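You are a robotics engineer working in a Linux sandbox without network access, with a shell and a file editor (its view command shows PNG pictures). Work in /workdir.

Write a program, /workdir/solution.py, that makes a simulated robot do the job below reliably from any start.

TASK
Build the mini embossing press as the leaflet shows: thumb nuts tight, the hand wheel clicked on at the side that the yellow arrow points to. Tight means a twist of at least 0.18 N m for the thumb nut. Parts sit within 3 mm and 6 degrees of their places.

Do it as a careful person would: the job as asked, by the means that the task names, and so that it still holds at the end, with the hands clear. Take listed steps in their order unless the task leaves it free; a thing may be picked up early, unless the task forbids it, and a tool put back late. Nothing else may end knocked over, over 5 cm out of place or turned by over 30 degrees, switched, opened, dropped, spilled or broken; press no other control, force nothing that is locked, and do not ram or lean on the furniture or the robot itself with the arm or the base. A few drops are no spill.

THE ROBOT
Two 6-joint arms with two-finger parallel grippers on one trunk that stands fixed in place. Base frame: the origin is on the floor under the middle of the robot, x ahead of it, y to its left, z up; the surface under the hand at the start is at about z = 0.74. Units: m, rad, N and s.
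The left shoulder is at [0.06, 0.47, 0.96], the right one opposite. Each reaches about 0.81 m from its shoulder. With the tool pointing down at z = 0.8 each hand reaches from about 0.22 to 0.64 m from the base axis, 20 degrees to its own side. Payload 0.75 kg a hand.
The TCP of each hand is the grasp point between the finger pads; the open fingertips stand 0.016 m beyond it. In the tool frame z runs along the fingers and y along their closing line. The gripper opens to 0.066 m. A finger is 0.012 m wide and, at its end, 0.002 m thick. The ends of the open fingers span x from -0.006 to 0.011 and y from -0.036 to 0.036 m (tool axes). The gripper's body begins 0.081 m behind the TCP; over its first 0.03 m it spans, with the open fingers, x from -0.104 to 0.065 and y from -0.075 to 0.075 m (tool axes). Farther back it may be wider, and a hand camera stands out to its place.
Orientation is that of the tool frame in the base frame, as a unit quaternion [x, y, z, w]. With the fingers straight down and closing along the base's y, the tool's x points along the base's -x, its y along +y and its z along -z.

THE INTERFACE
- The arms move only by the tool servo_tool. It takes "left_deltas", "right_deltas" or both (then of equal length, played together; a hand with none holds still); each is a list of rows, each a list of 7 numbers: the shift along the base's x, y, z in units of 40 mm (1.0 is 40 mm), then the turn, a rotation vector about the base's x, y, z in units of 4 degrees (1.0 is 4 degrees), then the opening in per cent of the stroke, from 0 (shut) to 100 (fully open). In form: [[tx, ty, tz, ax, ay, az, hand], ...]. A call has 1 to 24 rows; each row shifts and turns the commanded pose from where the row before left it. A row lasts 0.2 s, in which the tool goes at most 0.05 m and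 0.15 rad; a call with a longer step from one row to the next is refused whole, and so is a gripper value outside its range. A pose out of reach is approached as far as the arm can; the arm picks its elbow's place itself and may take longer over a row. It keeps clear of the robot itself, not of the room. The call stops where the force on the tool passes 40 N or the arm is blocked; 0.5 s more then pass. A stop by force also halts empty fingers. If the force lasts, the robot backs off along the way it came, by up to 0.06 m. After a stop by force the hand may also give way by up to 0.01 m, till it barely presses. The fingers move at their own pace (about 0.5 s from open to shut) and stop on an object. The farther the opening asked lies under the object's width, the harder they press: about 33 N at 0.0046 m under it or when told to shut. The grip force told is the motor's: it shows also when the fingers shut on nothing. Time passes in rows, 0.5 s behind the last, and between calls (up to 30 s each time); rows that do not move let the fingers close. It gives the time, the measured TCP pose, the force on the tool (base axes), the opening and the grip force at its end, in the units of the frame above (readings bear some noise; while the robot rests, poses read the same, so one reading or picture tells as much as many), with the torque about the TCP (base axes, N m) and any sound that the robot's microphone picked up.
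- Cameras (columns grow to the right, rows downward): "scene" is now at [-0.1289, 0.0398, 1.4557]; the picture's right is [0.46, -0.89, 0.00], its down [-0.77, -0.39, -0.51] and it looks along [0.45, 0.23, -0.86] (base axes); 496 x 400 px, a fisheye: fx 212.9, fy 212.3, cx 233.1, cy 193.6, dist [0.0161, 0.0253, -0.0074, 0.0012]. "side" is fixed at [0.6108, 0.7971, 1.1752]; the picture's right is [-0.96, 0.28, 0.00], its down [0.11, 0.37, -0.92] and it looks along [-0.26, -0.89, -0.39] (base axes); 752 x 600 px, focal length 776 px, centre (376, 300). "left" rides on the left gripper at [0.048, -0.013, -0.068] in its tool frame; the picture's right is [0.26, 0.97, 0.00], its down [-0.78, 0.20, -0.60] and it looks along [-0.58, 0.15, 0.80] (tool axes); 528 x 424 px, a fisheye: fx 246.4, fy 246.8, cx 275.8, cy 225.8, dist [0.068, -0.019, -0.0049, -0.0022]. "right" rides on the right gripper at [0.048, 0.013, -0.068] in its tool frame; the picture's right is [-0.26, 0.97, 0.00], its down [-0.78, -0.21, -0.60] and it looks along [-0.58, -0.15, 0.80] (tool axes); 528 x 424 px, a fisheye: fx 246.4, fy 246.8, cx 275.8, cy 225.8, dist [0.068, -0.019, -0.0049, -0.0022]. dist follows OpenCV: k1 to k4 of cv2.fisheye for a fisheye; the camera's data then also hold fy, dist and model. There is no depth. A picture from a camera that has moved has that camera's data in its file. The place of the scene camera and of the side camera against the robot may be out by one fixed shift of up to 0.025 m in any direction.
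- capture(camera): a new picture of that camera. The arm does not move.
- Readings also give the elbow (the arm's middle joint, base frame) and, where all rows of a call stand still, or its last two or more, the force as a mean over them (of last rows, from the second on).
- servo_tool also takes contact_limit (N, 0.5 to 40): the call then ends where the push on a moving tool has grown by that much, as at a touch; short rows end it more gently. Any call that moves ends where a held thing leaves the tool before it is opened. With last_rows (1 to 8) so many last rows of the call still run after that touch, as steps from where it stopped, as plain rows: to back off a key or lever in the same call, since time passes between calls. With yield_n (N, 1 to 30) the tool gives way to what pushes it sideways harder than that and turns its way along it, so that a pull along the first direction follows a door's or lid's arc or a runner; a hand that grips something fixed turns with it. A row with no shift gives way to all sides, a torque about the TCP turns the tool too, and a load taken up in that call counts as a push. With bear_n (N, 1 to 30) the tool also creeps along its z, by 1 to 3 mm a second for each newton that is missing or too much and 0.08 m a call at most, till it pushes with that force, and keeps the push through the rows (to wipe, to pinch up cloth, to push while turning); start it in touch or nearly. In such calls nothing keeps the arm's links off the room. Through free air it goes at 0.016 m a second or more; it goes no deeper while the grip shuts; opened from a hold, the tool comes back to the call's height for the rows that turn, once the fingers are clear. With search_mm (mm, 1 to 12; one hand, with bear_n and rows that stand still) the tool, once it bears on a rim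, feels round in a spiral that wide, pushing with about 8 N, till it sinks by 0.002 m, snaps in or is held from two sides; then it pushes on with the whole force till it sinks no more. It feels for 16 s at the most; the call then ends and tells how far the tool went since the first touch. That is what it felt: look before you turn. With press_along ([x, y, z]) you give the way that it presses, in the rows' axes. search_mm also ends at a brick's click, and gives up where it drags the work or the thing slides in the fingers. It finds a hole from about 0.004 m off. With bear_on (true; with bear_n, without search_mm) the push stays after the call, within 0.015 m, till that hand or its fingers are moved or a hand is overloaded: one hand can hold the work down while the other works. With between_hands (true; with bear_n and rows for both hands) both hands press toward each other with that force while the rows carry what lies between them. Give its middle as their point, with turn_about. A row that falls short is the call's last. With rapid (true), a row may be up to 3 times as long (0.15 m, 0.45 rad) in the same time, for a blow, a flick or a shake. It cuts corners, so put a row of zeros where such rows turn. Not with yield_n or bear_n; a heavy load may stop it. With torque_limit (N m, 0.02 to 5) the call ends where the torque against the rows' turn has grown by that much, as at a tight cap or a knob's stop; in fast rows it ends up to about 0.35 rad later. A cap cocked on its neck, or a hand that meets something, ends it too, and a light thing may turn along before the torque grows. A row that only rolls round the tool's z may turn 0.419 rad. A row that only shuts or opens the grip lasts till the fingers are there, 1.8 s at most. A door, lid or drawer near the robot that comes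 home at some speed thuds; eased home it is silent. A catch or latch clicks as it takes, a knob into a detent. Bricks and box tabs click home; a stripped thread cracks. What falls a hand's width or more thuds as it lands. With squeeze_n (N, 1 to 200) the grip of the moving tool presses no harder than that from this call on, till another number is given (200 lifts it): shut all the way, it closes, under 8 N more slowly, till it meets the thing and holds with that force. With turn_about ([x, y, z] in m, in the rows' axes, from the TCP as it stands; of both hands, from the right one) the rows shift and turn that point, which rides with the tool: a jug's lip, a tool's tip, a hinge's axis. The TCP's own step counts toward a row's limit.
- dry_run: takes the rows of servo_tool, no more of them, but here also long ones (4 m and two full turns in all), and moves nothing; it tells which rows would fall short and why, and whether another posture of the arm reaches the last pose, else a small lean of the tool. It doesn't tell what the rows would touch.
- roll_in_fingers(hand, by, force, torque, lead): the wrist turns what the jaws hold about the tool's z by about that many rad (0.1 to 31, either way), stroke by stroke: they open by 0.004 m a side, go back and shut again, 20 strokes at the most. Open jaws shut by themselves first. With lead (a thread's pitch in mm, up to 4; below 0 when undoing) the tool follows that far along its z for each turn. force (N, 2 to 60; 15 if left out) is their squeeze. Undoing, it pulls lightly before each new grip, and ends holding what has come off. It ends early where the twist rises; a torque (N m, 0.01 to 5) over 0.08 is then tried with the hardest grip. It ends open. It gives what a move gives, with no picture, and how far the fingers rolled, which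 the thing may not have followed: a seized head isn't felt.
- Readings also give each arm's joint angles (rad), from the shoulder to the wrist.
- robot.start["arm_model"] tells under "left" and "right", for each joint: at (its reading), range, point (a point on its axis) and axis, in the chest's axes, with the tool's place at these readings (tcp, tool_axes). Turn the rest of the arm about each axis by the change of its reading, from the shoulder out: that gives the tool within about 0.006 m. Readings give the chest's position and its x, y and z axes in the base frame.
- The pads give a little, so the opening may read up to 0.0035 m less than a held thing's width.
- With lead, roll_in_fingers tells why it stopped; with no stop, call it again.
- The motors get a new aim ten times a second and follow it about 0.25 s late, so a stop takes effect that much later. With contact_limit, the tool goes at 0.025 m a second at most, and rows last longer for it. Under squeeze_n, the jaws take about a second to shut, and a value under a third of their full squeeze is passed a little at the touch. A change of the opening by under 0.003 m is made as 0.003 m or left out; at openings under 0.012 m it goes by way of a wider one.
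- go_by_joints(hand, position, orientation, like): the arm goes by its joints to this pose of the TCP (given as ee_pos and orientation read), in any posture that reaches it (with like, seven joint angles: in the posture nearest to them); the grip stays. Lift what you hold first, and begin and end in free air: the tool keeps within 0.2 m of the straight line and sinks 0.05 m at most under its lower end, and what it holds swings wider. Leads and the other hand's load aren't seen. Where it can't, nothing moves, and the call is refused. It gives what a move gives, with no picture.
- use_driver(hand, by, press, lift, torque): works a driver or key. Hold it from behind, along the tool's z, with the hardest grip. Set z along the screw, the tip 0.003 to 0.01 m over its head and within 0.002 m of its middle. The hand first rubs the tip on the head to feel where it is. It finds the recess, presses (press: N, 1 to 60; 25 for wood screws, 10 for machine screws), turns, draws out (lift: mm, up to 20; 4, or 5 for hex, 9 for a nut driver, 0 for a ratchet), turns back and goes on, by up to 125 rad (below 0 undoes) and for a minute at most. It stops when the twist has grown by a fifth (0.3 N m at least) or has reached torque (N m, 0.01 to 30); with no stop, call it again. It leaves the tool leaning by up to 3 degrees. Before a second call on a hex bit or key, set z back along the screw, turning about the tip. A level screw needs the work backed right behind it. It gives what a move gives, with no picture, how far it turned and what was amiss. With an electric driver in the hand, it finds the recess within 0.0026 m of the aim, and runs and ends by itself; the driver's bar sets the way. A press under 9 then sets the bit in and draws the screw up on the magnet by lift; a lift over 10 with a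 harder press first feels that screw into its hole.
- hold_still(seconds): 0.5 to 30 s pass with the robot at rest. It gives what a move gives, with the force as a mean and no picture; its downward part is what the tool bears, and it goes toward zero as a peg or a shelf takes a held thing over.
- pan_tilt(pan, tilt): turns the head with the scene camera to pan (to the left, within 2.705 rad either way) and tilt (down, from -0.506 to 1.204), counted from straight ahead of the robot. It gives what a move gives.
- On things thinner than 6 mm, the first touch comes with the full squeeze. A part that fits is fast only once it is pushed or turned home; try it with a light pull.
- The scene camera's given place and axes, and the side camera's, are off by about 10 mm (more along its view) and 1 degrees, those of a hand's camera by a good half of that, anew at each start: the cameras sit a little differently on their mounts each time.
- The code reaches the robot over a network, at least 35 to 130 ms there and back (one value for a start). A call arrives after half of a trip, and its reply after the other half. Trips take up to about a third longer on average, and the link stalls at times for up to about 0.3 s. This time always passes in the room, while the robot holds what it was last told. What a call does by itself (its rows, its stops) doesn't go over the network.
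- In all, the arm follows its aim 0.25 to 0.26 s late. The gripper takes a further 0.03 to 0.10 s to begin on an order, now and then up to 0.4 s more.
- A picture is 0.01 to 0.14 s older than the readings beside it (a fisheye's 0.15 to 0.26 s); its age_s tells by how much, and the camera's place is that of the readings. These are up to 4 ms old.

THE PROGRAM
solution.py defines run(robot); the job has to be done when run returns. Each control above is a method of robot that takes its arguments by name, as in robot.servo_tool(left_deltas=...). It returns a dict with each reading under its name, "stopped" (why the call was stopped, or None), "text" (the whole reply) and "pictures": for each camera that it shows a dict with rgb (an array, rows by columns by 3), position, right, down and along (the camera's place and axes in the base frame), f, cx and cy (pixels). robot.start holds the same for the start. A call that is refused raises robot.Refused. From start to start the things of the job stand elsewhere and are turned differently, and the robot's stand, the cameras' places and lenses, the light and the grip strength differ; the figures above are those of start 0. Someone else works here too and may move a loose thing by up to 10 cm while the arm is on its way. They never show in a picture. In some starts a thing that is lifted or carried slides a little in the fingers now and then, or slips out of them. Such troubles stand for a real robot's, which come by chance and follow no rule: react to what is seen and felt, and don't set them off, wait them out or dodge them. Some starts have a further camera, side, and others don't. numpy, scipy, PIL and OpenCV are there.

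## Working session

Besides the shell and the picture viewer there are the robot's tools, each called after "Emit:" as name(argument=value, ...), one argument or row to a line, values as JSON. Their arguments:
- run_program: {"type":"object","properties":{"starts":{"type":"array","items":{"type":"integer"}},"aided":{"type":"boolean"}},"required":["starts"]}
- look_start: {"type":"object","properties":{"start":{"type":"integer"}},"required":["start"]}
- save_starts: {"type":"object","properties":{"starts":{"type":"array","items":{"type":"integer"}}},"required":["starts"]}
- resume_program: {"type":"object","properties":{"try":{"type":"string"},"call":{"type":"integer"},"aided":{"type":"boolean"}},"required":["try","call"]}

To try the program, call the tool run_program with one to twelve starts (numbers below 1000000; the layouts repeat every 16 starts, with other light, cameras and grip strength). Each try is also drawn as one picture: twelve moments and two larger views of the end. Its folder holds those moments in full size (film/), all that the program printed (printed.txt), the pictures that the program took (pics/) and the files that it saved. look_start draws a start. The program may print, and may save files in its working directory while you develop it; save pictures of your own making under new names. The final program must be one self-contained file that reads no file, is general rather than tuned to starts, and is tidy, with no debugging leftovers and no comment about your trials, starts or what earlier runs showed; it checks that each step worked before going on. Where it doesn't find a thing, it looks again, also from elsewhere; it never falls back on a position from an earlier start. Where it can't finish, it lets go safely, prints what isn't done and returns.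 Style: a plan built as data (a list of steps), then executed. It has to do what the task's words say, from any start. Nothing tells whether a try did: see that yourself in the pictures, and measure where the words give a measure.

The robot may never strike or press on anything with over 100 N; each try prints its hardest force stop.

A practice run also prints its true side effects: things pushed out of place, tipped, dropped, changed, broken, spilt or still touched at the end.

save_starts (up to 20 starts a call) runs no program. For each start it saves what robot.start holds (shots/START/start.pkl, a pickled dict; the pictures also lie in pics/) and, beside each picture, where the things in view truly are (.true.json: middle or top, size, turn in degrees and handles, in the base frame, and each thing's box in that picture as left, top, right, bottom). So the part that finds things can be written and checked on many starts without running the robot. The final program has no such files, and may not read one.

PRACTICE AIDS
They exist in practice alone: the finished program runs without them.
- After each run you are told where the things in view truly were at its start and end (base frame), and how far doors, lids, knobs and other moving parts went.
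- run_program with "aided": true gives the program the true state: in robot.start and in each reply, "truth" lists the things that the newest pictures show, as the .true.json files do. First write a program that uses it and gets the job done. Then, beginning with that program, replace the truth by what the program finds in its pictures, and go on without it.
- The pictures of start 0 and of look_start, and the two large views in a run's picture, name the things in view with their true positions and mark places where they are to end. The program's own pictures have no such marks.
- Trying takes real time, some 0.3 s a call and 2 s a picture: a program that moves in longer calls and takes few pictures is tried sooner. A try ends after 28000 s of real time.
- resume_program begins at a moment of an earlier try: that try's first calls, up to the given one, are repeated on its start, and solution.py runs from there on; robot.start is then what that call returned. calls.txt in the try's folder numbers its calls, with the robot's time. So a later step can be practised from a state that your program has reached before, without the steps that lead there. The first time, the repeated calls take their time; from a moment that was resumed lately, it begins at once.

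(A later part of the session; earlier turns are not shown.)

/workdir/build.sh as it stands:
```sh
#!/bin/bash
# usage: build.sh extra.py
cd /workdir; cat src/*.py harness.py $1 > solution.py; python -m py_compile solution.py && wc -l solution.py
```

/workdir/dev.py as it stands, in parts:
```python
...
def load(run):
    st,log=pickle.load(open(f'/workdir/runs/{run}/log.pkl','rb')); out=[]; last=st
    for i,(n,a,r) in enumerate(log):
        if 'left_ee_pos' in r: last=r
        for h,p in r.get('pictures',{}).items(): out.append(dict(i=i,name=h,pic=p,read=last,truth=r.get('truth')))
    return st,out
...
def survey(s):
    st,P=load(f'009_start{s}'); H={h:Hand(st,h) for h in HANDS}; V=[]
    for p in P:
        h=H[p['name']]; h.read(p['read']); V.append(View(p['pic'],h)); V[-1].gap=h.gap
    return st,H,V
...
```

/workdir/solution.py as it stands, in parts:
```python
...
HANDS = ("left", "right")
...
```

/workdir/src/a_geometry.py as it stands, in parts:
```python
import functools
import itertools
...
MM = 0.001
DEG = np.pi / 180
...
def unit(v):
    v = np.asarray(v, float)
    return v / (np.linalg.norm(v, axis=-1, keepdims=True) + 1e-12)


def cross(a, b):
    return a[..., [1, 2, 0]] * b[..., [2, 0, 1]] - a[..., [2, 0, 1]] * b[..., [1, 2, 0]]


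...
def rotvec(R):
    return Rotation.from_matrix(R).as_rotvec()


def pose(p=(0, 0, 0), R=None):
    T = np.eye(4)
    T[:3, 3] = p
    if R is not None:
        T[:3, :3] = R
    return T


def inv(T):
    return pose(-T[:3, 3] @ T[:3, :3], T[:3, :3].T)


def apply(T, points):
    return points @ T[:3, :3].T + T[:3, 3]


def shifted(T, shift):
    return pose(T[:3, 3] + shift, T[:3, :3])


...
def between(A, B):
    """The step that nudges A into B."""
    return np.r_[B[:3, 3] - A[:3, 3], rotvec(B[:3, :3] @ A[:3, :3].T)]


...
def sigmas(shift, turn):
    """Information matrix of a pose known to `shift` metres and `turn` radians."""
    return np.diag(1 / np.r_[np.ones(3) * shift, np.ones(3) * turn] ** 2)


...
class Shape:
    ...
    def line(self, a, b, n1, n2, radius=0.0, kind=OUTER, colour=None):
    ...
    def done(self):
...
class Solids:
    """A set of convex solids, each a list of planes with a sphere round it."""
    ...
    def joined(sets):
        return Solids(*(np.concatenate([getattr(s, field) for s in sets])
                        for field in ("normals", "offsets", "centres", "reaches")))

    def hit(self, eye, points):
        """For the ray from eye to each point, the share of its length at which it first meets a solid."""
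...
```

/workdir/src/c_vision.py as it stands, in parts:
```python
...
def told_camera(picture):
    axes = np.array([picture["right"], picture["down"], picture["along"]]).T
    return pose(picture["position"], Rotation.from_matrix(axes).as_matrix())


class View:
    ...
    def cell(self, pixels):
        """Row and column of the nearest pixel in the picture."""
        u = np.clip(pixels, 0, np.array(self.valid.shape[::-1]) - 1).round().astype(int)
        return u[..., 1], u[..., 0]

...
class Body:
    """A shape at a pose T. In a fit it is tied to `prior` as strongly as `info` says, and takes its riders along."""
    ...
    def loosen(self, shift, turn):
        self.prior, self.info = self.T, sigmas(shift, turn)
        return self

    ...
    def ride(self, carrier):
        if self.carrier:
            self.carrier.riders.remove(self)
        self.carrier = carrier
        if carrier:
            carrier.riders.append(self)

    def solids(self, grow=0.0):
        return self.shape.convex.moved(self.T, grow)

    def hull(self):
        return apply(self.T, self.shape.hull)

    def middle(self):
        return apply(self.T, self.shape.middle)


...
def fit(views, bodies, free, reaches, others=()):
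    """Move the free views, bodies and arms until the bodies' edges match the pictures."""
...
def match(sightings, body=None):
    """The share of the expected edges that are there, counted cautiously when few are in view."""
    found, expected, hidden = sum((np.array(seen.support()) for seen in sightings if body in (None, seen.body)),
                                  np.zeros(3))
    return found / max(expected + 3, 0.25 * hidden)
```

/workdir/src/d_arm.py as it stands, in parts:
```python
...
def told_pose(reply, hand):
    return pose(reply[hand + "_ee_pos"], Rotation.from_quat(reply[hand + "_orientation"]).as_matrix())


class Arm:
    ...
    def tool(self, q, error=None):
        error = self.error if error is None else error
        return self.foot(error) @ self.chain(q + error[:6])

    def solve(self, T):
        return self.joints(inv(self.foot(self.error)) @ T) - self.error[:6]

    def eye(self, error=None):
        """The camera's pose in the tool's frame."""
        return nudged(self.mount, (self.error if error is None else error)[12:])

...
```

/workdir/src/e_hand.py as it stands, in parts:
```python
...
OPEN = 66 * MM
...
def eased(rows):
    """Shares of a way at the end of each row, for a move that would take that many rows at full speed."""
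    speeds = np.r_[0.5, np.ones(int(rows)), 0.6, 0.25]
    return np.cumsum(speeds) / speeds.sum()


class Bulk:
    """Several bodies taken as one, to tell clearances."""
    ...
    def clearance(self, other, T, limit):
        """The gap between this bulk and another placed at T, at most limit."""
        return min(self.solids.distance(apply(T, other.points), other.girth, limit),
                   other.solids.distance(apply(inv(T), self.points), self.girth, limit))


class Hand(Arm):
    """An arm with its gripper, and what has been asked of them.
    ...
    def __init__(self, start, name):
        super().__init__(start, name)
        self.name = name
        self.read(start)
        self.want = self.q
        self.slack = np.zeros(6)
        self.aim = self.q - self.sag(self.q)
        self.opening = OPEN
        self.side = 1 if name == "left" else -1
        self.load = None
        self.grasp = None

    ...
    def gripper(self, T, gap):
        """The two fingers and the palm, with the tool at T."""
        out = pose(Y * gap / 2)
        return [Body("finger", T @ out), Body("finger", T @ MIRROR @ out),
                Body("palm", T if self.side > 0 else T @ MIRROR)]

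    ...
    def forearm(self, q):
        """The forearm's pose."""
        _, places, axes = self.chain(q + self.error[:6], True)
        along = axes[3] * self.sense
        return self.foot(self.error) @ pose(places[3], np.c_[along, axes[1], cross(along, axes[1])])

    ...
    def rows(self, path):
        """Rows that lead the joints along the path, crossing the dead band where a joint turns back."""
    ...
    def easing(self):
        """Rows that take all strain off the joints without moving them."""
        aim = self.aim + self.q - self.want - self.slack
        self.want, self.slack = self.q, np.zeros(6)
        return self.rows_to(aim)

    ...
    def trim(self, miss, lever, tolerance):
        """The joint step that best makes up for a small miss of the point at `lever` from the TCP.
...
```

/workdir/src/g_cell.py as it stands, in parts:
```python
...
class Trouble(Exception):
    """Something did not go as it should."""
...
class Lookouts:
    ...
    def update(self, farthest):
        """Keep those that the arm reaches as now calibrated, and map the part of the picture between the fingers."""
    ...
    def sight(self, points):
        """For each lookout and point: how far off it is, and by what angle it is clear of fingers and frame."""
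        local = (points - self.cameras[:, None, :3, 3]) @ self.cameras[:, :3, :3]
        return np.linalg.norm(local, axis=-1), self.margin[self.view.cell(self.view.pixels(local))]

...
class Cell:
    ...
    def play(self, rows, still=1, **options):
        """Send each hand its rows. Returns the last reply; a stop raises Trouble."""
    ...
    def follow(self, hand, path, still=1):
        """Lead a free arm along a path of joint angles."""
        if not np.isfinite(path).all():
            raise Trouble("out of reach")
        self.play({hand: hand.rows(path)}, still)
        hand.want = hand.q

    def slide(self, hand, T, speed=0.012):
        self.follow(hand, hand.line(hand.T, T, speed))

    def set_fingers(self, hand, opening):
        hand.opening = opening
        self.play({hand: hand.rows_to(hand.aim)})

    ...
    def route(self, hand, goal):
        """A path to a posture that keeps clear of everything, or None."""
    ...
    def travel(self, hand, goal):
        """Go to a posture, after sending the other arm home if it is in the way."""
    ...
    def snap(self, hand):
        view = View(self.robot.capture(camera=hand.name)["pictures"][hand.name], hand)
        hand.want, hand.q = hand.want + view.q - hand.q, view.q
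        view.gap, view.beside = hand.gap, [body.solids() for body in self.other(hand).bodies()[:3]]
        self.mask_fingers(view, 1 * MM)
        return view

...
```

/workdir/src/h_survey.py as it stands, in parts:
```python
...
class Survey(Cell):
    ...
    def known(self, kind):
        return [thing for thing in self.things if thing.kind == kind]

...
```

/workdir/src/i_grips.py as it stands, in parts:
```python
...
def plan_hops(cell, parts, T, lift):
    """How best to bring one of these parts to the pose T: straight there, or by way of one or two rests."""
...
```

```bash
cd /workdir; cat > src/j_handle.py <<'E'
# ---------------------------------------------------------------- taking and setting down

class Missing(Trouble):
    """A part is not where it was thought to be."""


SEEN = 0.45
ROUGH = np.r_[1.0 * MM, 1.0 * MM, 1.2 * MM, 1.5 * DEG, 1.5 * DEG, 1.5 * DEG]


def backed(T, distance):
    return shifted(T, -T[:3, 2] * distance)


class Handler(Survey):
    """Takes parts up and sets them down."""

    def miss(self, hand, goal, point):
        """The shift at a point, and the turn, that would take the tool to the goal."""
        motion = goal @ inv(hand.T)
        return np.r_[apply(motion, point) - point, rotvec(motion[:3, :3])]

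    def bring(self, hand, goal, point=None, tolerance=ROUGH, tries=3):
        """Move the tool straight to a pose near by, and trim it by the readings."""
        point = goal[:3, 3] if point is None else point
        if (np.abs(self.miss(hand, goal, point)) > 3 * ROUGH).any():
            self.slide(hand, goal)
        for _ in range(tries):
            miss = self.miss(hand, goal, point)
            note("   trim", miss[:3] / MM, miss[3:] / DEG)
            if (np.abs(miss) <= tolerance).all():
                break
            step = hand.trim(miss, point - hand.T[:3, 3], tolerance)
            self.follow(hand, [hand.want + step * share for share in eased(1)], 2)

    def locate(self, views, part, shift, turn, reaches=(14, 9, 5, 3, 2)):
        """Fit a part to new pictures. Tells how well it matches them, and leaves it as it was if badly."""
        before = part.T
        quality = match(fit(views, [part.loosen(shift, turn)], [part], reaches, self.things))
        note("  locate", part.kind, round(quality, 2), between(before, part.T)[:3] / MM, between(before, part.T)[3:] / DEG)
        if quality < SEEN:
            part.T = before
        return quality

    def check_load(self, hand):
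        """See how the part lies between the fingers."""
        if abs(hand.gap - hand.width + 1.5 * MM) > 5 * MM \
                or self.locate([self.snap(hand)], hand.load, 2 * MM, 4 * DEG) < SEEN:
            raise Missing("the " + hand.load.kind + " is not properly in the hand")
        hand.grasp = inv(hand.T) @ hand.load.T

    def take(self, hop):
        hand, part = hop.hand, hop.source.part
        hand.opening = hop.take_opening
        self.travel(hand, hand.solve(backed(part.T @ hop.take, BACK_OFF)))
        for back, doubt in ((32 * MM, 4 * MM), (0, 1 * MM)):
            if self.locate([self.snap(hand)], part, doubt, 3 * DEG) < SEEN:
                raise Missing("the " + part.kind + " is not where it was")
            self.bring(hand, backed(part.T @ hop.take, back))
        self.set_fingers(hand, 0)
        note("  gap", hand.gap / MM, hop.width / MM)
        hand.load, hand.width = part, hop.width
        hand.grasp = inv(hop.leave)
        hand.want = hand.q
        self.slide(hand, shifted(hand.T, hop.source.lift + 8 * MM * Z))
        self.check_load(hand)

    def let_go(self, hand, opening):
        """Take the strain off the arm, open the fingers and draw them back."""
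        self.play({hand: hand.easing()}, 0)
        hand.load = None
        self.set_fingers(hand, opening)
        hand.want = hand.q
        self.slide(hand, backed(hand.T, BACK_OFF))

    def set_down(self, hop):
        hand, part, spot = hop.hand, hop.source.part, hop.target
        self.travel(hand, hand.solve(shifted(spot.T, spot.lift) @ inv(hand.grasp)))
        self.check_load(hand)
        self.bring(hand, shifted(spot.T, 4 * MM * Z) @ inv(hand.grasp))
        self.play({hand: hand.rows(hand.line(hand.T, shifted(spot.T, -2 * MM * Z) @ inv(hand.grasp), 3 * MM))}, 2)
        self.let_go(hand, hop.leave_opening)
        if self.locate([self.snap(hand)], part, 3 * MM, 5 * DEG) < SEEN:
            raise Missing("the " + part.kind + " did not stay where it was put")
E
cat > src/k_fit.py <<'E'
# ---------------------------------------------------------------- fitting parts into the press

FINE = np.r_[0.3 * MM, 0.3 * MM, 1.0 * MM, 0.6 * DEG, 0.6 * DEG, 0.5 * DEG]


class Fitter(Handler):
    """Lines a held part up with its seat, with both hand cameras, and slides it home."""

    def seat(self, step, height=0.0):
        """The pose of a step's part, this far out from its seat."""
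        return self.base.T @ pose(np.array(step.place) * MM + step.out * height)

    def tool_for(self, hand, step, height):
        return self.seat(step, height) @ inv(hand.grasp)

    def offset(self, part, step):
        """How far a part is from its seat: shift and turn, in the press's axes."""
        return between(inv(self.base.T) @ self.seat(step), inv(self.base.T) @ part.T)

    def post_observer(self, hand, step):
        """Bring the other hand's camera to where it sees the part go in, if there is such a place."""
        other, lookouts = self.other(hand), self.lookouts[self.other(hand)]
        tools = [self.tool_for(hand, step, height) for height in (step.travel * MM + HOVER, 0)]
        tools.append(backed(tools[1], BACK_OFF))
        swept = Bulk([body for T in tools for body in hand.gripper(T, OPEN)]
                     + [Body("forearm", hand.forearm(q)) for q in map(hand.solve, tools) if np.isfinite(q).all()])
        part = Body(step.kind, self.seat(step, step.travel * MM))
        hiders = Solids.joined([body.solids() for body in hand.gripper(tools[0], hand.gap) + self.base.riders])
        distance, margin = lookouts.sight(np.array([part.middle(), self.base.T[:3, 3]]))
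        sights = unit(part.middle() - lookouts.cameras[:, :3, 3])
        across = np.linalg.norm(cross(sights, unit(part.middle() - (tools[0] @ hand.eye())[:3, 3])), axis=1)
        merit = np.clip(margin[:, 0] / 0.25, 0, 1) * np.clip(0.3 + margin[:, 1] / 0.3, 0, 1) * across / distance[:, 0]
        shortlist = np.argsort(-merit)[:400:2]
        shown = [(hiders.hit(lookouts.cameras[k, :3, 3], part.hull()[::4]) > 1).mean() for k in shortlist]
        for k in shortlist[np.argsort(-merit[shortlist] * shown)]:
            q = lookouts.q[k]
            arm = Bulk(other.gripper(other.tool(q), OPEN) + [Body("forearm", other.forearm(q))])
            if swept.clearance(arm, np.eye(4), 0.03) >= 0.03:
                other.opening = OPEN
                path = self.route(other, q)
                if path:
                    self.follow(other, path, 2)
                    note("  observer", round(distance[k, 0], 3), round(across[k], 2), margin[k])
                    return other
        return None

    def measure(self, hand, part, observer, reaches=(6, 4, 3, 2)):
        """Fit the press and a part to the hands' pictures, as the working hand has them."""
        views = [self.snap(arm) for arm in (hand, observer) if arm]
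        views[-1].info = sigmas(2 * MM, 0.5 * DEG)
        press = [self.base] + self.base.riders
        before = part.T, self.base.T
        self.base.loosen(2 * MM, 0.7 * DEG)
        part.loosen(1.5 * MM, 2 * DEG)
        sightings = fit(views, press + [part], [self.base, part] + views[1:], reaches, self.things)
        note("  measure", [[round(match([s for s in sightings if s.view is v], b), 2) for b in (self.base, part)] for v in views],
             between(before[0], part.T)[:3] / MM, between(before[0], part.T)[3:] / DEG, between(before[1], self.base.T)[:3] / MM)
        if hand.load:
            hand.grasp = inv(hand.T) @ part.T
        if match(sightings, part) < SEEN:
            raise Missing("the " + part.kind + " is not where it should be")

    def line_up(self, hand, step, height, observer):
        """Hold the part right over its seat."""
        for attempt in range(5):
            mouth = self.seat(step, height)[:3, 3]
            self.bring(hand, self.tool_for(hand, step, height), mouth, FINE, 4)
            self.measure(hand, hand.load, observer)
            off = self.offset(hand.load, step)
            note("  off", off[:3] / MM, off[3:] / DEG)
            if (np.abs(self.miss(hand, self.tool_for(hand, step, height), mouth)) < FINE * (1.3 + 0.2 * attempt)).all():
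                break

    def advance(self, hand, step, height, speed):
        """Lead the part to this height over its seat. Tells how far it has stayed short of that."""
        path = hand.line(hand.tool(hand.want), self.tool_for(hand, step, height), speed)
        if not np.isfinite(path).all():
            raise Trouble("out of reach")
        self.play({hand: hand.rows(path)}, 2)
        off = self.offset(hand.load, step)
        note("  advance", round(height / MM, 1), off[:3] / MM, off[3:] / DEG)
        return off[:3] @ step.out - height

    def slide_in(self, hand, step, observer):
        """Lower the part onto what guides it, and on to where it may be let go."""
        mouth, end = step.travel * MM, step.drop * MM
        for attempt in range(6):
            self.line_up(hand, step, mouth + 3.5 * MM, observer)
            self.advance(hand, step, mouth - 8 * MM, 3 * MM)
            self.measure(hand, hand.load, observer)
            off = self.offset(hand.load, step)
            note("  entered", off[:3] / MM, off[3:] / DEG)
            if off[:3] @ step.out < mouth - 4.5 * MM:
                break
            self.advance(hand, step, mouth + 4 * MM, 4 * MM)
            hand.want = hand.q
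        else:
            raise Trouble("the " + step.kind + " does not go in")
        for height in np.linspace(mouth - 8 * MM, end, int((mouth - end) / 0.02) + 2)[1:]:
            if self.advance(hand, step, height, 5 * MM) > 8 * MM:
                raise Trouble("the " + step.kind + " sticks")

    def install(self, hop, step):
        hand, part = hop.hand, hop.source.part
        self.travel(hand, hand.solve(self.tool_for(hand, step, step.travel * MM + HOVER)))
        self.check_load(hand)
        observer = self.post_observer(hand, step)
        self.measure(hand, part, observer, (12, 8, 5, 3, 2))
        self.slide_in(hand, step, observer)
        self.let_go(hand, hop.leave_opening)
        part.T = self.seat(step)
        self.measure(hand, part, observer, (10, 6, 4, 3, 2))
        off = self.offset(part, step)
        note("  seated", off[:3] / MM, off[3:] / DEG)
        part.ride(self.base)


HOVER = 14 * MM
E
cat > src/m_plan.py <<'E'
# ---------------------------------------------------------------- the plan

# A step: the part, its seat in the press's frame, the length of its way in and the height
# from which it may slide home by itself (all in mm), and the direction in which it would come out.
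Step = collections.namedtuple("Step", "kind place travel drop out", defaults=[Z])

PLAN = [
    Step("frame", (0, -48, 0), 95.3, 0),
    Step("frame", (0, 48, 0), 95.3, 0),
    Step("rubber", (0, 0, 20), 64, 2),
    Step("bed", (49, 0, 0), 16, 8),
    Step("bed", (-49, 0, 0), 16, 2),
    Step("block", (0, -48, 38.2), 52, 8),
    Step("block", (0, 48, 38.2), 52, 8),
    Step("steel", (0, 0, 56.4), 27.5, 0),
    Step("bridge", (0, 0, 80), 17, 0),
]


class Builder(Fitter):

    def perform(self, step):
        while True:
            parts = [part for part in self.known(step.kind) if not part.carrier]
            lift = self.base.T[:3, :3] @ step.out * ((step.travel - step.drop) * MM + HOVER)
            hops, cost = plan_hops(self, parts, self.seat(step, step.drop * MM), lift)
            note("STEP", step.kind, step.place, [hop.hand.name for hop in hops or []], round(cost, 2), round(self.robot.t), len(self.robot.log))
            if not hops:
                raise Trouble("no way to bring the " + step.kind + " to its place")
            self.take(hops[0])
            if len(hops) == 1:
                return self.install(hops[0], step)
            self.set_down(hops[0])
E
sed -i 's/^import functools/import collections\nimport functools/' src/a_geometry.py
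sed -i 's/        self.grasp = None/        self.grasp = self.width = None/' src/e_hand.py
cat > harness.py <<'E'
import pickle, time, traceback, os, io
class Tap:
    """development only: records calls"""
    def __init__(self,robot): self.r=robot; self.start=robot.start; self.Refused=robot.Refused; self.log=[]; self.t=0
    def __getattr__(self,n):
        def f(**k):
            r=getattr(self.r,n)(**k); self.log.append((n,k,r)); self.t=r.get('t',self.t); return r
        return f
    def save(self): pickle.dump((self.start,self.log),open('log.pkl','wb'))
NOTES=open('notes.txt','w') if __name__!='dev' else None
def note(*a):
    print(*a,file=NOTES,flush=True)
np.set_printoptions(precision=2,suppress=True,linewidth=200)
def state(cell):
    T=cell.things
    return dict(hands=[{k:v for k,v in vars(h).items() if k!='load'} for h in cell.hands],loads=[T.index(h.load) if h.load else None for h in cell.hands],
        things=[(b.kind,b.T,T.index(b.carrier) if b.carrier else None) for b in T],
        extra={k:v for k,v in vars(cell).items() if k in ('low','high')})
def restore(cell,S):
    cell.things=[Body(k,T) for k,T,c in S['things']]
    for b,(k,T,c) in zip(cell.things,S['things']):
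        if c is not None: b.ride(cell.things[c])
    for h,d,l in zip(cell.hands,S['hands'],S['loads']): vars(h).update(d); h.load=None if l is None else cell.things[l]
    vars(cell).update(S['extra']); cell.base=cell.known('base')[0]
    for l in cell.lookouts.values(): l.update(cell.base.T[0,3]+0.1)
STATES=[]
def mark(cell,label):
    STATES.append((label,len(cell.robot.log),cell.robot.t,state(cell))); note('MARK',label,len(cell.robot.log),round(cell.robot.t,1),'cpu',round(time.process_time()))
E
cat > x4.py <<'E'
def run(robot):
    tap=Tap(robot); cell=Builder(tap); done=[]
    try:
        cell.survey()
        for n,step in enumerate(PLAN):
            mark(cell,n)
            try: cell.perform(step)
            except Trouble as e:
                if 'no way' not in str(e): raise
                done.append('-'); continue
            done.append(step.kind[:2])
        mark(cell,len(PLAN))
    except Exception: print(traceback.format_exc()[-150:]); note(traceback.format_exc())
    print(done, os.path.exists('/workdir/dev.py'), os.cpu_count())
    pickle.dump(STATES,open('states.pkl','wb')); tap.save()
E
./build.sh x4.py
```

```text
1847 solution.py
```

Emit:
run_program(
  starts=[11,15,0],
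)

```text
start 11: the program ran to its end; ended at 485 s after 290 calls; force stops 0; side effects: mp cheek0 is still touched; picture: runs/011_start11/film.png
truly, at the start (base frame, m): side frame middle [0.485, 0.005, 0.788], turned -90.0 degrees; bearing block middle [0.342, 0.09, 0.761], turned 109.0 degrees; feed bed middle [0.417, 0.202, 0.766], turned 26.0 degrees; side frame middle [0.485, 0.063, 0.788], turned -90.0 degrees; bearing block middle [0.491, 0.206, 0.761], turned -161.0 degrees; feed bed middle [0.536, -0.412, 0.766], turned -49.0 degrees; rubber roller middle [0.299, 0.075, 0.765], turned 4.0 degrees; steel roller middle [0.299, -0.315, 0.765], turned 4.0 degrees; top bridge middle [0.485, -0.28, 0.774], turned -90.0 degrees; thumb nut middle [0.296, -0.064, 0.756], turned 51.0 degrees; thumb nut middle [0.279, -0.206, 0.756], turned -75.0 degrees; thumb nut middle [0.36, -0.282, 0.756], turned -166.0 degrees; thumb nut middle [0.418, -0.326, 0.756], turned 79.0 degrees; hand wheel middle [0.375, -0.389, 0.775], turned 14.0 degrees; press base middle [0.435, -0.12, 0.805], turned -90.0 degrees; grey project board middle [0.4, -0.12, 0.753], turned -90.0 degrees
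truly, at the end (base frame, m): side frame middle [0.433, -0.169, 0.903], turned -90.0 degrees; bearing block middle [0.342, 0.09, 0.761], turned 109.0 degrees; feed bed middle [0.417, 0.202, 0.766], turned 26.0 degrees; side frame middle [0.485, 0.063, 0.788], turned -90.0 degrees; bearing block middle [0.491, 0.206, 0.761], turned -161.0 degrees; feed bed middle [0.536, -0.412, 0.766], turned -49.0 degrees; rubber roller middle [0.299, 0.075, 0.765], turned 4.0 degrees; steel roller middle [0.299, -0.315, 0.765], turned 4.0 degrees; top bridge middle [0.485, -0.28, 0.774], turned -90.0 degrees; thumb nut middle [0.296, -0.064, 0.756], turned 51.0 degrees; thumb nut middle [0.279, -0.206, 0.756], turned -75.0 degrees; thumb nut middle [0.36, -0.282, 0.756], turned -166.0 degrees; thumb nut middle [0.418, -0.326, 0.756], turned 79.0 degrees; hand wheel middle [0.375, -0.389, 0.775], turned 14.0 degrees; press base middle [0.435, -0.12, 0.805], turned -90.0 degrees; grey project board middle [0.4, -0.12, 0.753], turned -90.0 degrees
^
  File "solution.py", line 1751, in slide_in
    raise Trouble("the " + step.kind + " does not go in")
<run_path>.Trouble: the frame does not go in

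[] True 2

start 15: the program ran to its end; ended at 504 s after 283 calls; force stops 0; side effects: mp cheek1 is still touched; picture: runs/011_start15/film.png
truly, at the start (base frame, m): side frame middle [0.535, 0.005, 0.788], turned -90.0 degrees; bearing block middle [0.416, 0.175, 0.761], turned 20.0 degrees; feed bed middle [0.514, 0.125, 0.766], turned 28.0 degrees; side frame middle [0.535, 0.063, 0.788], turned -90.0 degrees; bearing block middle [0.41, -0.239, 0.761], turned 174.0 degrees; feed bed middle [0.483, -0.478, 0.763], turned -133.0 degrees; rubber roller middle [0.349, 0.075, 0.765], turned 4.0 degrees; steel roller middle [0.349, -0.316, 0.765], turned 4.0 degrees; top bridge middle [0.608, -0.281, 0.767], turned -116.0 degrees; thumb nut middle [0.319, -0.101, 0.756], turned -123.0 degrees; thumb nut middle [0.276, -0.153, 0.752], turned -89.0 degrees; thumb nut middle [0.451, -0.264, 0.756], turned 88.0 degrees; thumb nut middle [0.455, -0.329, 0.756], turned -49.0 degrees; hand wheel middle [0.425, -0.389, 0.775], turned 14.0 degrees; press base middle [0.485, -0.12, 0.805], turned -90.0 degrees; grey project board middle [0.45, -0.12, 0.753], turned -90.0 degrees
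truly, at the end (base frame, m): side frame middle [0.485, -0.168, 0.804], turned -90.0 degrees; bearing block middle [0.416, 0.175, 0.761], turned 20.0 degrees; feed bed middle [0.514, 0.125, 0.766], turned 28.0 degrees; side frame middle [0.484, -0.073, 0.902], turned -93.0 degrees; bearing block middle [0.41, -0.239, 0.761], turned 174.0 degrees; feed bed middle [0.483, -0.478, 0.763], turned -133.0 degrees; rubber roller middle [0.349, 0.075, 0.765], turned 4.0 degrees; steel roller middle [0.349, -0.316, 0.765], turned 4.0 degrees; top bridge middle [0.608, -0.281, 0.767], turned -116.0 degrees; thumb nut middle [0.319, -0.101, 0.756], turned -123.0 degrees; thumb nut middle [0.276, -0.153, 0.752], turned -89.0 degrees; thumb nut middle [0.451, -0.264, 0.756], turned 88.0 degrees; thumb nut middle [0.455, -0.329, 0.756], turned -49.0 degrees; hand wheel middle [0.425, -0.389, 0.775], turned 15.0 degrees; press base middle [0.485, -0.12, 0.805], turned -90.0 degrees; grey project board middle [0.45, -0.12, 0.753], turned -90.0 degrees
^
  File "solution.py", line 1751, in slide_in
    raise Trouble("the " + step.kind + " does not go in")
<run_path>.Trouble: the frame does not go in

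['fr'] True 2

start 0: the program ran to its end; ended at 506 s after 283 calls; force stops 0; side effects: mp bed0 is still touched; picture: runs/011_start0/film.png
truly, at the start (base frame, m): side frame middle [0.535, 0.155, 0.788], turned -90.0 degrees; bearing block middle [0.461, 0.317, 0.761], turned 95.0 degrees; feed bed middle [0.622, 0.309, 0.764], turned 84.0 degrees; side frame middle [0.535, 0.213, 0.788], turned -90.0 degrees; bearing block middle [0.6, 0.108, 0.761], turned -11.0 degrees; feed bed middle [0.581, -0.26, 0.766], turned -155.0 degrees; rubber roller middle [0.349, 0.225, 0.765], turned 4.0 degrees; steel roller middle [0.349, -0.165, 0.765], turned 4.0 degrees; top bridge middle [0.551, -0.118, 0.774], turned -155.0 degrees; thumb nut middle [0.292, 0.07, 0.756], turned -156.0 degrees; thumb nut middle [0.306, -0.012, 0.756], turned -18.0 degrees; thumb nut middle [0.435, -0.095, 0.756], turned -90.0 degrees; thumb nut middle [0.443, -0.148, 0.756], turned -143.0 degrees; hand wheel middle [0.425, -0.239, 0.775], turned 15.0 degrees; grey project board middle [0.45, 0.03, 0.753], turned -90.0 degrees; press base middle [0.485, 0.03, 0.805], turned -90.0 degrees
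truly, at the end (base frame, m): side frame middle [0.485, 0.079, 0.804], turned -90.0 degrees; bearing block middle [0.461, 0.317, 0.761], turned 95.0 degrees; feed bed middle [0.621, 0.309, 0.794], turned 85.0 degrees; side frame middle [0.484, -0.018, 0.804], turned -90.0 degrees; bearing block middle [0.6, 0.108, 0.761], turned -11.0 degrees; feed bed middle [0.581, -0.26, 0.766], turned -155.0 degrees; rubber roller middle [0.484, 0.032, 0.785], turned 0.0 degrees; steel roller middle [0.349, -0.165, 0.765], turned 4.0 degrees; top bridge middle [0.551, -0.118, 0.774], turned -155.0 degrees; thumb nut middle [0.292, 0.07, 0.756], turned -156.0 degrees; thumb nut middle [0.306, -0.012, 0.756], turned -18.0 degrees; thumb nut middle [0.435, -0.095, 0.756], turned -90.0 degrees; thumb nut middle [0.443, -0.148, 0.756], turned -143.0 degrees; hand wheel middle [0.425, -0.239, 0.775], turned 15.0 degrees; press base middle [0.485, 0.03, 0.805], turned -90.0 degrees; grey project board middle [0.45, 0.03, 0.753], turned -90.0 degrees
"solution.py", line 1225, in travel
    raise Trouble("no clear way for the " + hand.name + " arm")
<run_path>.Trouble: no clear way for the left arm

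['fr', 'fr', 'ru', '-'] True 2
```

```bash
cd /workdir; grep -v trim runs/011_start0/notes.txt | cut -c1-170 | head -90; echo; head -70 runs/011_start11/notes.txt | cut -c1-170
```

```text
MARK 0 51 127.9 cpu 50
STEP frame (0, -48, 0) ['left'] 0.58 128 51
  locate frame 0.8 [  1.87 -10.    -1.37] [-6.99 -1.1   0.22]
  locate frame 0.54 [-0.12  0.39  0.27] [ 0.2  -0.09  0.32]
  gap 17.4 18.2
  locate frame 0.72 [-0.84  0.14  1.16] [0.33 0.37 1.73]
  locate frame 0.78 [0.25 0.63 0.58] [ 0.46  0.76 -0.19]
  observer 0.279 1.0 [0.29 0.24]
  measure [[np.float64(0.91), np.float64(0.79)], [np.float64(0.92), np.float64(0.69)]] [ 0.89 -0.02  0.42] [ 0.06  0.22 -0.06] [-0.25  0.27 -0.04]
  measure [[np.float64(0.87), np.float64(0.78)], [np.float64(0.92), np.float64(0.68)]] [1.18 0.14 0.79] [-0.03 -0.03  0.07] [-0.02  0.17  0.53]
  off [ 1.02  0.19 99.53] [-0.5  -0.51  0.13]
  measure [[np.float64(0.89), np.float64(0.79)], [np.float64(0.9), np.float64(0.66)]] [1.22 0.28 0.67] [ 0.06 -0.05  0.13] [ 0.12  0.08 -0.32]
  off [  0.91  -0.18 100.69] [-0.79 -0.27 -0.39]
  measure [[np.float64(0.89), np.float64(0.77)], [np.float64(0.91), np.float64(0.65)]] [0.81 0.09 0.5 ] [-0.05  0.07 -0.02] [-0.22  0.03  0.08]
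  off [ 0.62  0.9  99.19] [-0.54 -0.22 -0.65]
  measure [[np.float64(0.89), np.float64(0.77)], [np.float64(0.92), np.float64(0.66)]] [0.72 0.17 0.69] [ 0.02 -0.06  0.06] [ 0.09  0.01 -0.02]
  off [ 0.72  0.1  99.46] [-1.   -0.57 -0.24]
  measure [[np.float64(0.88), np.float64(0.77)], [np.float64(0.91), np.float64(0.66)]] [1.09 0.04 0.23] [0.05 0.09 0.03] [-0.08 -0.39  0.16]
  off [  1.46  -0.7  100.79] [-1.32 -0.61 -0.67]
  advance 87.3 [-0.87  0.65 84.66] [0.11 0.02 0.22]
  measure [[np.float64(0.89), np.float64(0.8)], [np.float64(0.91), np.float64(0.73)]] [ 1.37 -0.01 -0.07] [-0.13 -0.26  0.1 ] [ 0.14  0.21 -0.54]
  entered [ 0.3   0.37 85.1 ] [ 0.02 -0.29  0.34]
  advance 69.8 [-2.05  0.13 68.17] [0.09 0.16 0.11]
  advance 52.4 [-2.18 -0.01 51.6 ] [-0.03  0.19 -0.01]
  advance 34.9 [-2.01  0.23 34.37] [-0.11  0.12 -0.23]
  advance 17.5 [-1.71  0.09 17.12] [-0.05  0.14 -0.15]
  advance 0.0 [-1.71 -0.12  0.96] [-0.25 -0.07 -0.4 ]
  measure [[np.float64(0.89), np.float64(0.78)], [np.float64(0.87), np.float64(0.85)]] [-0.46 -0.64 -0.25] [-0.16  0.04 -0.33] [-0.43 -0.33  0.25]
  seated [ 0.04 -0.31 -0.54] [-0.11  0.01 -0.25]
MARK 1 112 250.9 cpu 53
STEP frame (0, 48, 0) ['left'] 0.21 251 112
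  locate frame 0.83 [ 1.46 -8.3  -0.69] [-6.06 -1.45  0.26]
  locate frame 0.61 [0.79 0.36 0.21] [ 0.28 -0.55  0.5 ]
  gap 17.7 18.2
  locate frame 0.62 [-1.19  0.41  2.42] [0.38 1.54 1.5 ]
  locate frame 0.7 [0.71 1.35 0.36] [ 1.03  0.21 -0.09]
  observer 0.245 0.97 [0.29 0.32]
  measure [[np.float64(0.9), np.float64(0.71)], [np.float64(0.87), np.float64(0.75)]] [ 0.99 -0.16  0.22] [-0.   -0.04  0.07] [ 0.42  0.07 -0.01]
  measure [[np.float64(0.87), np.float64(0.72)], [np.float64(0.87), np.float64(0.73)]] [ 1.04 -0.14  0.57] [-0.04  0.1   0.03] [0.13 0.15 0.23]
  off [  0.4   -0.14 100.82] [ 0.05  0.18 -0.07]
  measure [[np.float64(0.88), np.float64(0.72)], [np.float64(0.87), np.float64(0.74)]] [ 1.13 -0.11  0.37] [ 0.03  0.02 -0.05] [ 0.07 -0.08 -0.13]
  off [ 0.89 -0.19 98.01] [0.35 0.07 0.25]
  measure [[np.float64(0.88), np.float64(0.73)], [np.float64(0.87), np.float64(0.74)]] [ 1.61 -0.2   0.2 ] [ 0.02 -0.11 -0.05] [ 0.09 -0.19 -0.21]
  off [-1.75  0.74 97.38] [ 0.71  0.84 -0.15]
  measure [[np.float64(0.86), np.float64(0.73)], [np.float64(0.87), np.float64(0.7)]] [1.23 0.03 0.36] [0.06 0.17 0.01] [-0.16  0.28  0.2 ]
  off [ 1.21  0.31 99.29] [ 0.47  0.74 -0.19]
  measure [[np.float64(0.89), np.float64(0.71)], [np.float64(0.86), np.float64(0.71)]] [1.23 0.14 0.21] [ 0.01 -0.08 -0.06] [-0.18  0.08  0.02]
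  off [ 1.37  1.17 99.24] [1.05 0.55 0.11]
  advance 87.3 [ 0.21 -0.86 94.07] [-0.59 -0.44  0.11]
  measure [[np.float64(0.86), np.float64(0.67)], [np.float64(0.87), np.float64(0.74)]] [0.96 0.19 0.11] [ 0.2   0.38 -0.2 ] [ 0.23 -0.24 -0.17]
  entered [ 0.88 -0.44 94.35] [-0.39 -0.08 -0.07]
  advance 99.3 [-2.48 -0.52 97.1 ] [-0.47  0.03  0.31]
  measure [[np.float64(0.88), np.float64(0.68)], [np.float64(0.87), np.float64(0.75)]] [1.29 0.07 0.31] [ 0.12 -0.11  0.01] [0.14 0.07 0.09]
  off [  0.04   1.78 101.65] [-0.24  0.33 -0.05]
  measure [[np.float64(0.88), np.float64(0.69)], [np.float64(0.87), np.float64(0.76)]] [ 1.27 -0.1   0.4 ] [ 0.09 -0.09  0.09] [-0.27 -0.12  0.02]
  off [ 0.96  0.66 97.92] [-0.59 -0.47 -0.15]
  measure [[np.float64(0.89), np.float64(0.7)], [np.float64(0.86), np.float64(0.78)]] [1.13 0.22 0.49] [0.06 0.03 0.13] [0.12 0.15 0.01]
  off [ 1.38 -1.11 98.49] [-0.79 -1.18 -0.39]
  measure [[np.float64(0.88), np.float64(0.67)], [np.float64(0.86), np.float64(0.75)]] [ 1.5  -0.31  0.6 ] [ 0.03 -0.08  0.04] [ 0.07 -0.19  0.03]
  off [ 0.69  0.24 99.91] [-0.88 -0.74 -0.36]
  measure [[np.float64(0.89), np.float64(0.68)], [np.float64(0.86), np.float64(0.8)]] [1.47 0.07 0.42] [ 0.07 -0.05 -0.06] [0.09 0.2  0.1 ]
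  off [ 0.74  0.77 98.84] [-0.75 -1.22 -0.37]
  advance 87.3 [-1.77 -0.01 86.97] [-0.06  0.25  0.08]
  measure [[np.float64(0.87), np.float64(0.7)], [np.float64(0.86), np.float64(0.76)]] [ 1.39 -0.03  0.35] [-0.01 -0.06  0.05] [-0.26 -0.   -0.17]
  entered [-0.26 -0.12 87.53] [-0.01  0.12  0.18]
  advance 69.8 [ 3.12 -0.09 74.45] [-0.22 -0.99 -0.01]
  advance 52.4 [ 0.53  0.3  53.53] [-0.13 -0.39  0.04]
  advance 34.9 [-0.03  0.3  37.05] [-0.15 -0.25 -0.02]
  advance 17.5 [-0.41  0.22 19.11] [-0.28 -0.21 -0.12]
  advance 0.0 [-1.08  0.11  0.88] [-0.33 -0.18 -0.08]
  measure [[np.float64(0.9), np.float64(0.8)], [np.float64(0.82), np.float64(0.86)]] [-0.15 -0.31 -0.48] [-0.33 -0.18 -0.1 ] [-0.09 -0.16  0.35]
  seated [-0.05 -0.16 -0.64] [-0.1  -0.22 -0.12]
MARK 2 207 378.2 cpu 58
STEP rubber (0, 0, 20) ['left'] 1.01 378 207
  locate rubber 0.88 [ 0.54 -0.34  0.11] [-1.32 -2.   -0.48]
  locate rubber 0.84 [ 0.08  0.09 -0.08] [ 0.   -0.    0.08]
  gap 31.3 32.0
  locate rubber 0.89 [ 1.05 -1.02  1.45] [ 0.05 -0.    0.12]
  locate rubber 0.89 [ 0.41 -0.78  0.67] [-0.73  1.62 -0.03]
  observer 0.36 0.79 [0.33 0.31]
  measure [[np.float64(0.88), np.float64(0.86)], [np.float64(0.85), np.float64(0.85)]] [ 0.43 -0.67  0.06] [-0.11  0.01  0.05] [-0.37  0.09 -0.22]
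  measure [[np.float64(0.91), np.float64(0.86)], [np.float64(0.85), np.float64(0.86)]] [ 0.73 -0.95  0.41] [-0.03 -0.07 -0.05] [-0.08 -0.08  0.09]
  off [-0.44 -0.39 65.04] [ 0.61 -0.18  0.04]
  measure [[np.float64(0.92), np.float64(0.88)], [np.float64(0.86), np.float64(0.82)]] [ 0.86 -0.78 -0.01] [-0.05 -0.22 -0.02] [ 0.06  0.23 -0.18]
  off [-1.41 -1.2  67.97] [0.11 0.99 0.34]
  measure [[np.float64(0.91), np.float64(0.85)], [np.float64(0.86), np.float64(0.82)]] [ 0.69 -0.88  0.09] [ 0.17 -0.36  0.06] [-0.06 -0.37 -0.01]
  off [ 0.09 -1.72 67.38] [ 0.91 -0.06  0.14]
  measure [[np.float64(0.93), np.float64(0.86)], [np.float64(0.84), np.float64(0.83)]] [ 0.71 -0.63  0.07] [ 0.06 -0.72  0.09] [0.12 0.29 0.15]
  off [ 1.99 -1.75 71.43] [0.24 0.08 0.32]
  measure [[np.float64(0.92), np.float64(0.86)], [np.float64(0.85), np.float64(0.82)]] [ 0.83 -0.9   0.05] [-0.27 -1.11 -0.03] [ 0.12 -0.07 -0.09]

MARK 0 62 183.4 cpu 55
STEP frame (0, -48, 0) ['right'] 0.37 183 62
  locate frame 0.94 [-1.09  0.76 -0.67] [0.98 0.53 0.01]
   trim [3.28 1.56 3.71] [ 0.33 -0.51 -0.13]
   trim [-0.7  -1.02 -0.26] [-0.23 -0.28 -0.24]
   trim [0.44 1.68 2.18] [ 0.29 -0.62  0.1 ]
  locate frame 0.82 [-0.08  1.49  0.33] [1.12 0.19 0.06]
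   trim [ 2.5  -0.98 -1.36] [-0.37 -0.   -0.34]
   trim [ 0.71 -1.17  0.04] [-0.41  0.13 -0.12]
   trim [-0.61  0.73  0.43] [-0.19  0.13 -0.07]
  gap 17.4 18.2
  locate frame 0.64 [-0.66  1.55  0.92] [0.6  0.06 0.31]
  locate frame 0.74 [2.3 2.3 0.8] [ 1.53 -0.81 -0.18]
  observer 0.239 0.95 [0.26 0.25]
  measure [[np.float64(0.86), np.float64(0.75)], [np.float64(0.88), np.float64(0.77)]] [0.44 0.19 0.86] [-0.06  0.76  0.11] [ 0.15  0.11 -1.22]
   trim [2.41 0.66 0.79] [-0.5  -0.54  0.34]
   trim [-0.15  0.56  0.77] [ 0.17  0.28 -0.12]
   trim [-0.86 -0.27  0.36] [ 0.06  0.28 -0.15]
   trim [0.56 0.43 0.42] [0.26 0.17 0.02]
  measure [[np.float64(0.86), np.float64(0.76)], [np.float64(0.89), np.float64(0.73)]] [1.38 0.49 0.04] [-0.02  0.18  0.15] [-0.2   0.12 -0.16]
  off [ 0.58 -0.41 98.64] [-0.34  0.13  0.05]
   trim [-0.58  0.4   0.16] [ 0.34 -0.12 -0.04]
   trim [ 0.35  0.9  -0.38] [0.27 0.01 0.21]
   trim [ 1.61  0.24 -0.07] [ 0.41 -0.22  0.13]
   trim [ 0.58 -0.52 -0.17] [ 0.46  0.   -0.1 ]
  measure [[np.float64(0.87), np.float64(0.76)], [np.float64(0.89), np.float64(0.74)]] [1.71 0.38 0.29] [-0.1  -0.19 -0.  ] [0.03 0.04 0.16]
  off [ 2.35  0.43 99.4 ] [-0.6  -0.11 -0.01]
   trim [-2.34 -0.44 -0.61] [0.6  0.12 0.02]
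   trim [ 0.71 -0.93  0.22] [ 0.22 -0.38  0.43]
   trim [ 0.71 -0.82  0.42] [ 0.39 -0.38  0.23]
   trim [0.3  0.44 0.48] [ 0.48 -0.49  0.37]
  measure [[np.float64(0.88), np.float64(0.75)], [np.float64(0.88), np.float64(0.78)]] [1.89 0.33 0.36] [ 0.01 -0.17 -0.03] [ 0.03 -0.18  0.21]
  off [ 3.05  0.11 98.88] [-0.72 -0.1  -0.04]
   trim [2.73 0.27 0.55] [-0.21 -0.22  0.03]
   trim [ 0.89 -0.63  0.36] [-0.6  -0.09 -0.29]
   trim [-0.7   1.25 -0.69] [-0.43  0.24 -0.03]
   trim [-0.77  0.58 -1.29] [-0.55  0.49 -0.07]
  measure [[np.float64(0.87), np.float64(0.76)], [np.float64(0.89), np.float64(0.76)]] [ 1.78 -0.17 -0.07] [-0.07 -0.2  -0.06] [ 0.19 -0.17 -0.49]
  off [  2.18   0.26 100.45] [ 0.43 -0.7   0.07]
   trim [-2.19 -0.28 -1.63] [-0.44  0.7  -0.07]
   trim [ 1.8  -1.05 -0.09] [-0.49  0.46 -0.25]
   trim [0.7  0.63 0.39] [-0.43  0.46 -0.48]
   trim [1.13 0.46 0.34] [-0.62  0.33 -0.16]
  measure [[np.float64(0.86), np.float64(0.77)], [np.float64(0.89), np.float64(0.76)]] [2.04 0.3  0.32] [-0.07 -0.2   0.01] [-0.04  0.35  0.25]
  off [ 2.04 -1.09 99.08] [ 0.62 -0.82  0.05]
  advance 87.3 [ 5.52  2.5  96.91] [ 0.67 -1.17  0.08]
  measure [[np.float64(0.85), np.float64(0.74)], [np.float64(0.89), np.float64(0.79)]] [-0.86  0.34 -0.26] [-0.13  2.55  0.46] [-0.02 -0.12 -0.08]
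  entered [ 4.66  2.97 96.73] [0.56 1.41 0.44]
  advance 99.3 [-1.82 -0.06 97.31] [ 0.14  0.54 -0.09]
   trim [1.8  0.08 1.52] [-0.13 -0.54  0.09]
   trim [1.48 0.13 0.45] [ 0.03  0.05 -0.13]
   trim [ 1.35 -0.05  0.01] [-0.03  0.16  0.09]
   trim [-1.11  0.06 -1.48] [ 0.02  0.85 -0.15]
  measure [[np.float64(0.87), np.float64(0.76)], [np.float64(0.88), np.float64(0.78)]] [1.63 0.28 0.48] [-0.03 -0.1  -0.12] [-0.14  0.06  0.01]
  off [  2.88   0.4  100.96] [-0.02 -1.04  0.13]
   trim [-2.91 -0.4  -2.12] [ 0.02  1.04 -0.13]
   trim [ 2.6  -0.64  1.55] [-0.61  0.26  0.28]
   trim [ 0.81  0.96 -0.14] [0.13 0.97 0.09]
   trim [ 0.76 -0.83 -0.25] [-0.26  0.94 -0.25]
  measure [[np.float64(0.88), np.float64(0.75)], [np.float64(0.9), np.float64(0.76)]] [1.63 0.33 0.39] [-0.05 -0.12  0.01] [-0.05  0.23  0.  ]
  off [ 2.3   0.48 99.76] [ 0.28 -1.11  0.27]
   trim [-2.31 -0.49 -0.93] [-0.29  1.11 -0.27]
   trim [1.1  1.06 1.32] [-0.69 -0.09 -0.18]
   trim [ 1.06 -0.25  1.16] [-1.05  0.05 -0.16]
   trim [0.23 0.65 0.49] [-1.08  0.16 -0.05]
  measure [[np.float64(0.86), np.float64(0.75)], [np.float64(0.89), np.float64(0.78)]] [ 1.72 -0.    0.46] [-0.08 -0.19 -0.08] [ 0.06 -0.21 -0.  ]
  off [ 3.2  -1.21 99.45] [ 0.86 -0.69  0.36]
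   trim [1.95 0.2  1.32] [ 0.17 -0.27 -0.22]
   trim [0.53 0.99 0.33] [0.31 0.21 0.15]
   trim [-0.08 -0.35 -0.43] [0.17 0.32 0.23]
```

```bash
cd /workdir; cat > t29.py <<'E'
from dev import *
for s in (0,11,15):
    st,log=pickle.load(open(f'runs/011_start{s}/log.pkl','rb')); H={h:Hand(st,h) for h in HANDS}; last=st; k=0
    print(s,[ (H[h].mount[:3,3]/MM) for h in HANDS])
    for i,(n,a,r) in enumerate(log):
        if n=='capture' and a['camera']!='scene':
            h=H[a['camera']]; Tp=told_camera(r['pictures'][h.name])@inv(h.mount); Tr=told_pose(last,h.name); d=between(Tr,Tp); k+=1
            if k%12==0: print(i,h.name,d[:3]/MM,d[:3]@Tr[:3,:3]/MM,d[3:]/DEG,r.get('t'),last['t'],r['pictures'][h.name].get('age_s'),[k for k in r if k not in('text','pictures')][:3])
        if 'left_ee_pos' in r: last=r
E
OMP_NUM_THREADS=1 python t29.py
```

```text
0 [array([ 46.86, -12.59, -67.44]), array([ 47.54,  11.93, -68.01])]
31 right [-0.01 -0.86 -0.31] [0.42 0.8  0.14] [ 0.06 -0.13  0.1 ] None 74.1 0.184 ['stopped', 'taken']
64 left [ 1.19 -0.13  0.27] [1.13 0.1  0.47] [ 0.02 -0.1   0.09] None 186.0 0.158 ['stopped', 'taken']
98 right [ 0.15 -0.82  0.04] [ 0.8   0.16 -0.19] [-0.   -0.03 -0.03] None 232.1 0.184 ['stopped', 'taken']
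135 right [ 0.25 -0.86 -0.04] [ 0.34  0.8  -0.22] [ 0.03 -0.07 -0.01] None 286.6 0.179 ['stopped', 'taken']
169 right [ 0.28 -0.98  0.02] [ 0.4   0.88 -0.31] [ 0.09 -0.02  0.  ] None 329.2 0.179 ['stopped', 'taken']
206 right [ 0.32 -0.86 -0.05] [ 0.4   0.8  -0.19] [-0.03 -0.13 -0.02] None 378.2 0.163 ['stopped', 'taken']
244 right [-0.09  0.32  0.44] [-0.11  0.4  -0.36] [-0.05 -0.    0.02] None 441.2 0.162 ['stopped', 'taken']
11 [array([ 46.93, -11.73, -67.9 ]), array([ 46.71,  12.63, -68.34])]
31 right [ 1.11  1.24 -0.08] [1.57 0.3  0.48] [ 0.05 -0.12  0.03] None 71.3 0.201 ['stopped', 'taken']
59 right [1.58 0.08 0.33] [ 1.61 -0.08  0.02] [-0.04 -0.15  0.02] None 179.9 0.192 ['stopped', 'taken']
97 right [1.69 0.32 0.24] [ 1.64 -0.31  0.47] [ 0.02 -0.18 -0.04] None 241.5 0.193 ['stopped', 'taken']
132 right [1.52 0.11 0.38] [ 1.52 -0.11  0.37] [-0.1  -0.14 -0.05] None 286.1 0.191 ['stopped', 'taken']
167 right [1.47 0.34 0.19] [ 1.36 -0.35  0.58] [-0.06 -0.09  0.06] None 330.6 0.201 ['stopped', 'taken']
202 right [1.62 0.2  0.31] [ 1.53 -0.24  0.59] [ 0.   -0.17  0.01] None 375.1 0.206 ['stopped', 'taken']
237 right [1.38 0.38 0.06] [ 1.2  -0.41  0.66] [-0.04 -0.21  0.02] None 419.7 0.174 ['stopped', 'taken']
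272 right [1.82 0.4  0.41] [ 1.72 -0.43  0.69] [-0.13 -0.16 -0.07] None 464.5 0.202 ['stopped', 'taken']
15 [array([ 46.73, -12.53, -67.82]), array([ 47.03,  12.74, -68.34])]
30 right [ 0.26 -0.02  0.14] [-0.14  0.25 -0.11] [-0.1  -0.09 -0.04] None 66.1 0.199 ['stopped', 'taken']
56 right [ 0.01 -0.44 -0.38] [0.44 0.01 0.38] [0.07 0.22 0.06] None 162.1 0.172 ['stopped', 'taken']
95 left [ 0.68 -0.11  0.29] [ 0.71 -0.22  0.12] [-0.12  0.16 -0.05] None 224.8 0.19 ['stopped', 'taken']
132 left [-0.12 -0.01 -0.76] [ 0.69 -0.03  0.33] [ 0.11 -0.07  0.09] None 282.0 0.2 ['stopped', 'taken']
188 left [ 0.1   0.25 -0.77] [0.59 0.25 0.51] [ 0.05 -0.    0.04] None 364.9 0.21 ['stopped', 'taken']
246 left [ 0.09  0.36 -0.6 ] [0.47 0.35 0.41] [ 0.04 -0.01 -0.  ] None 449.0 0.215 ['stopped', 'taken']
```

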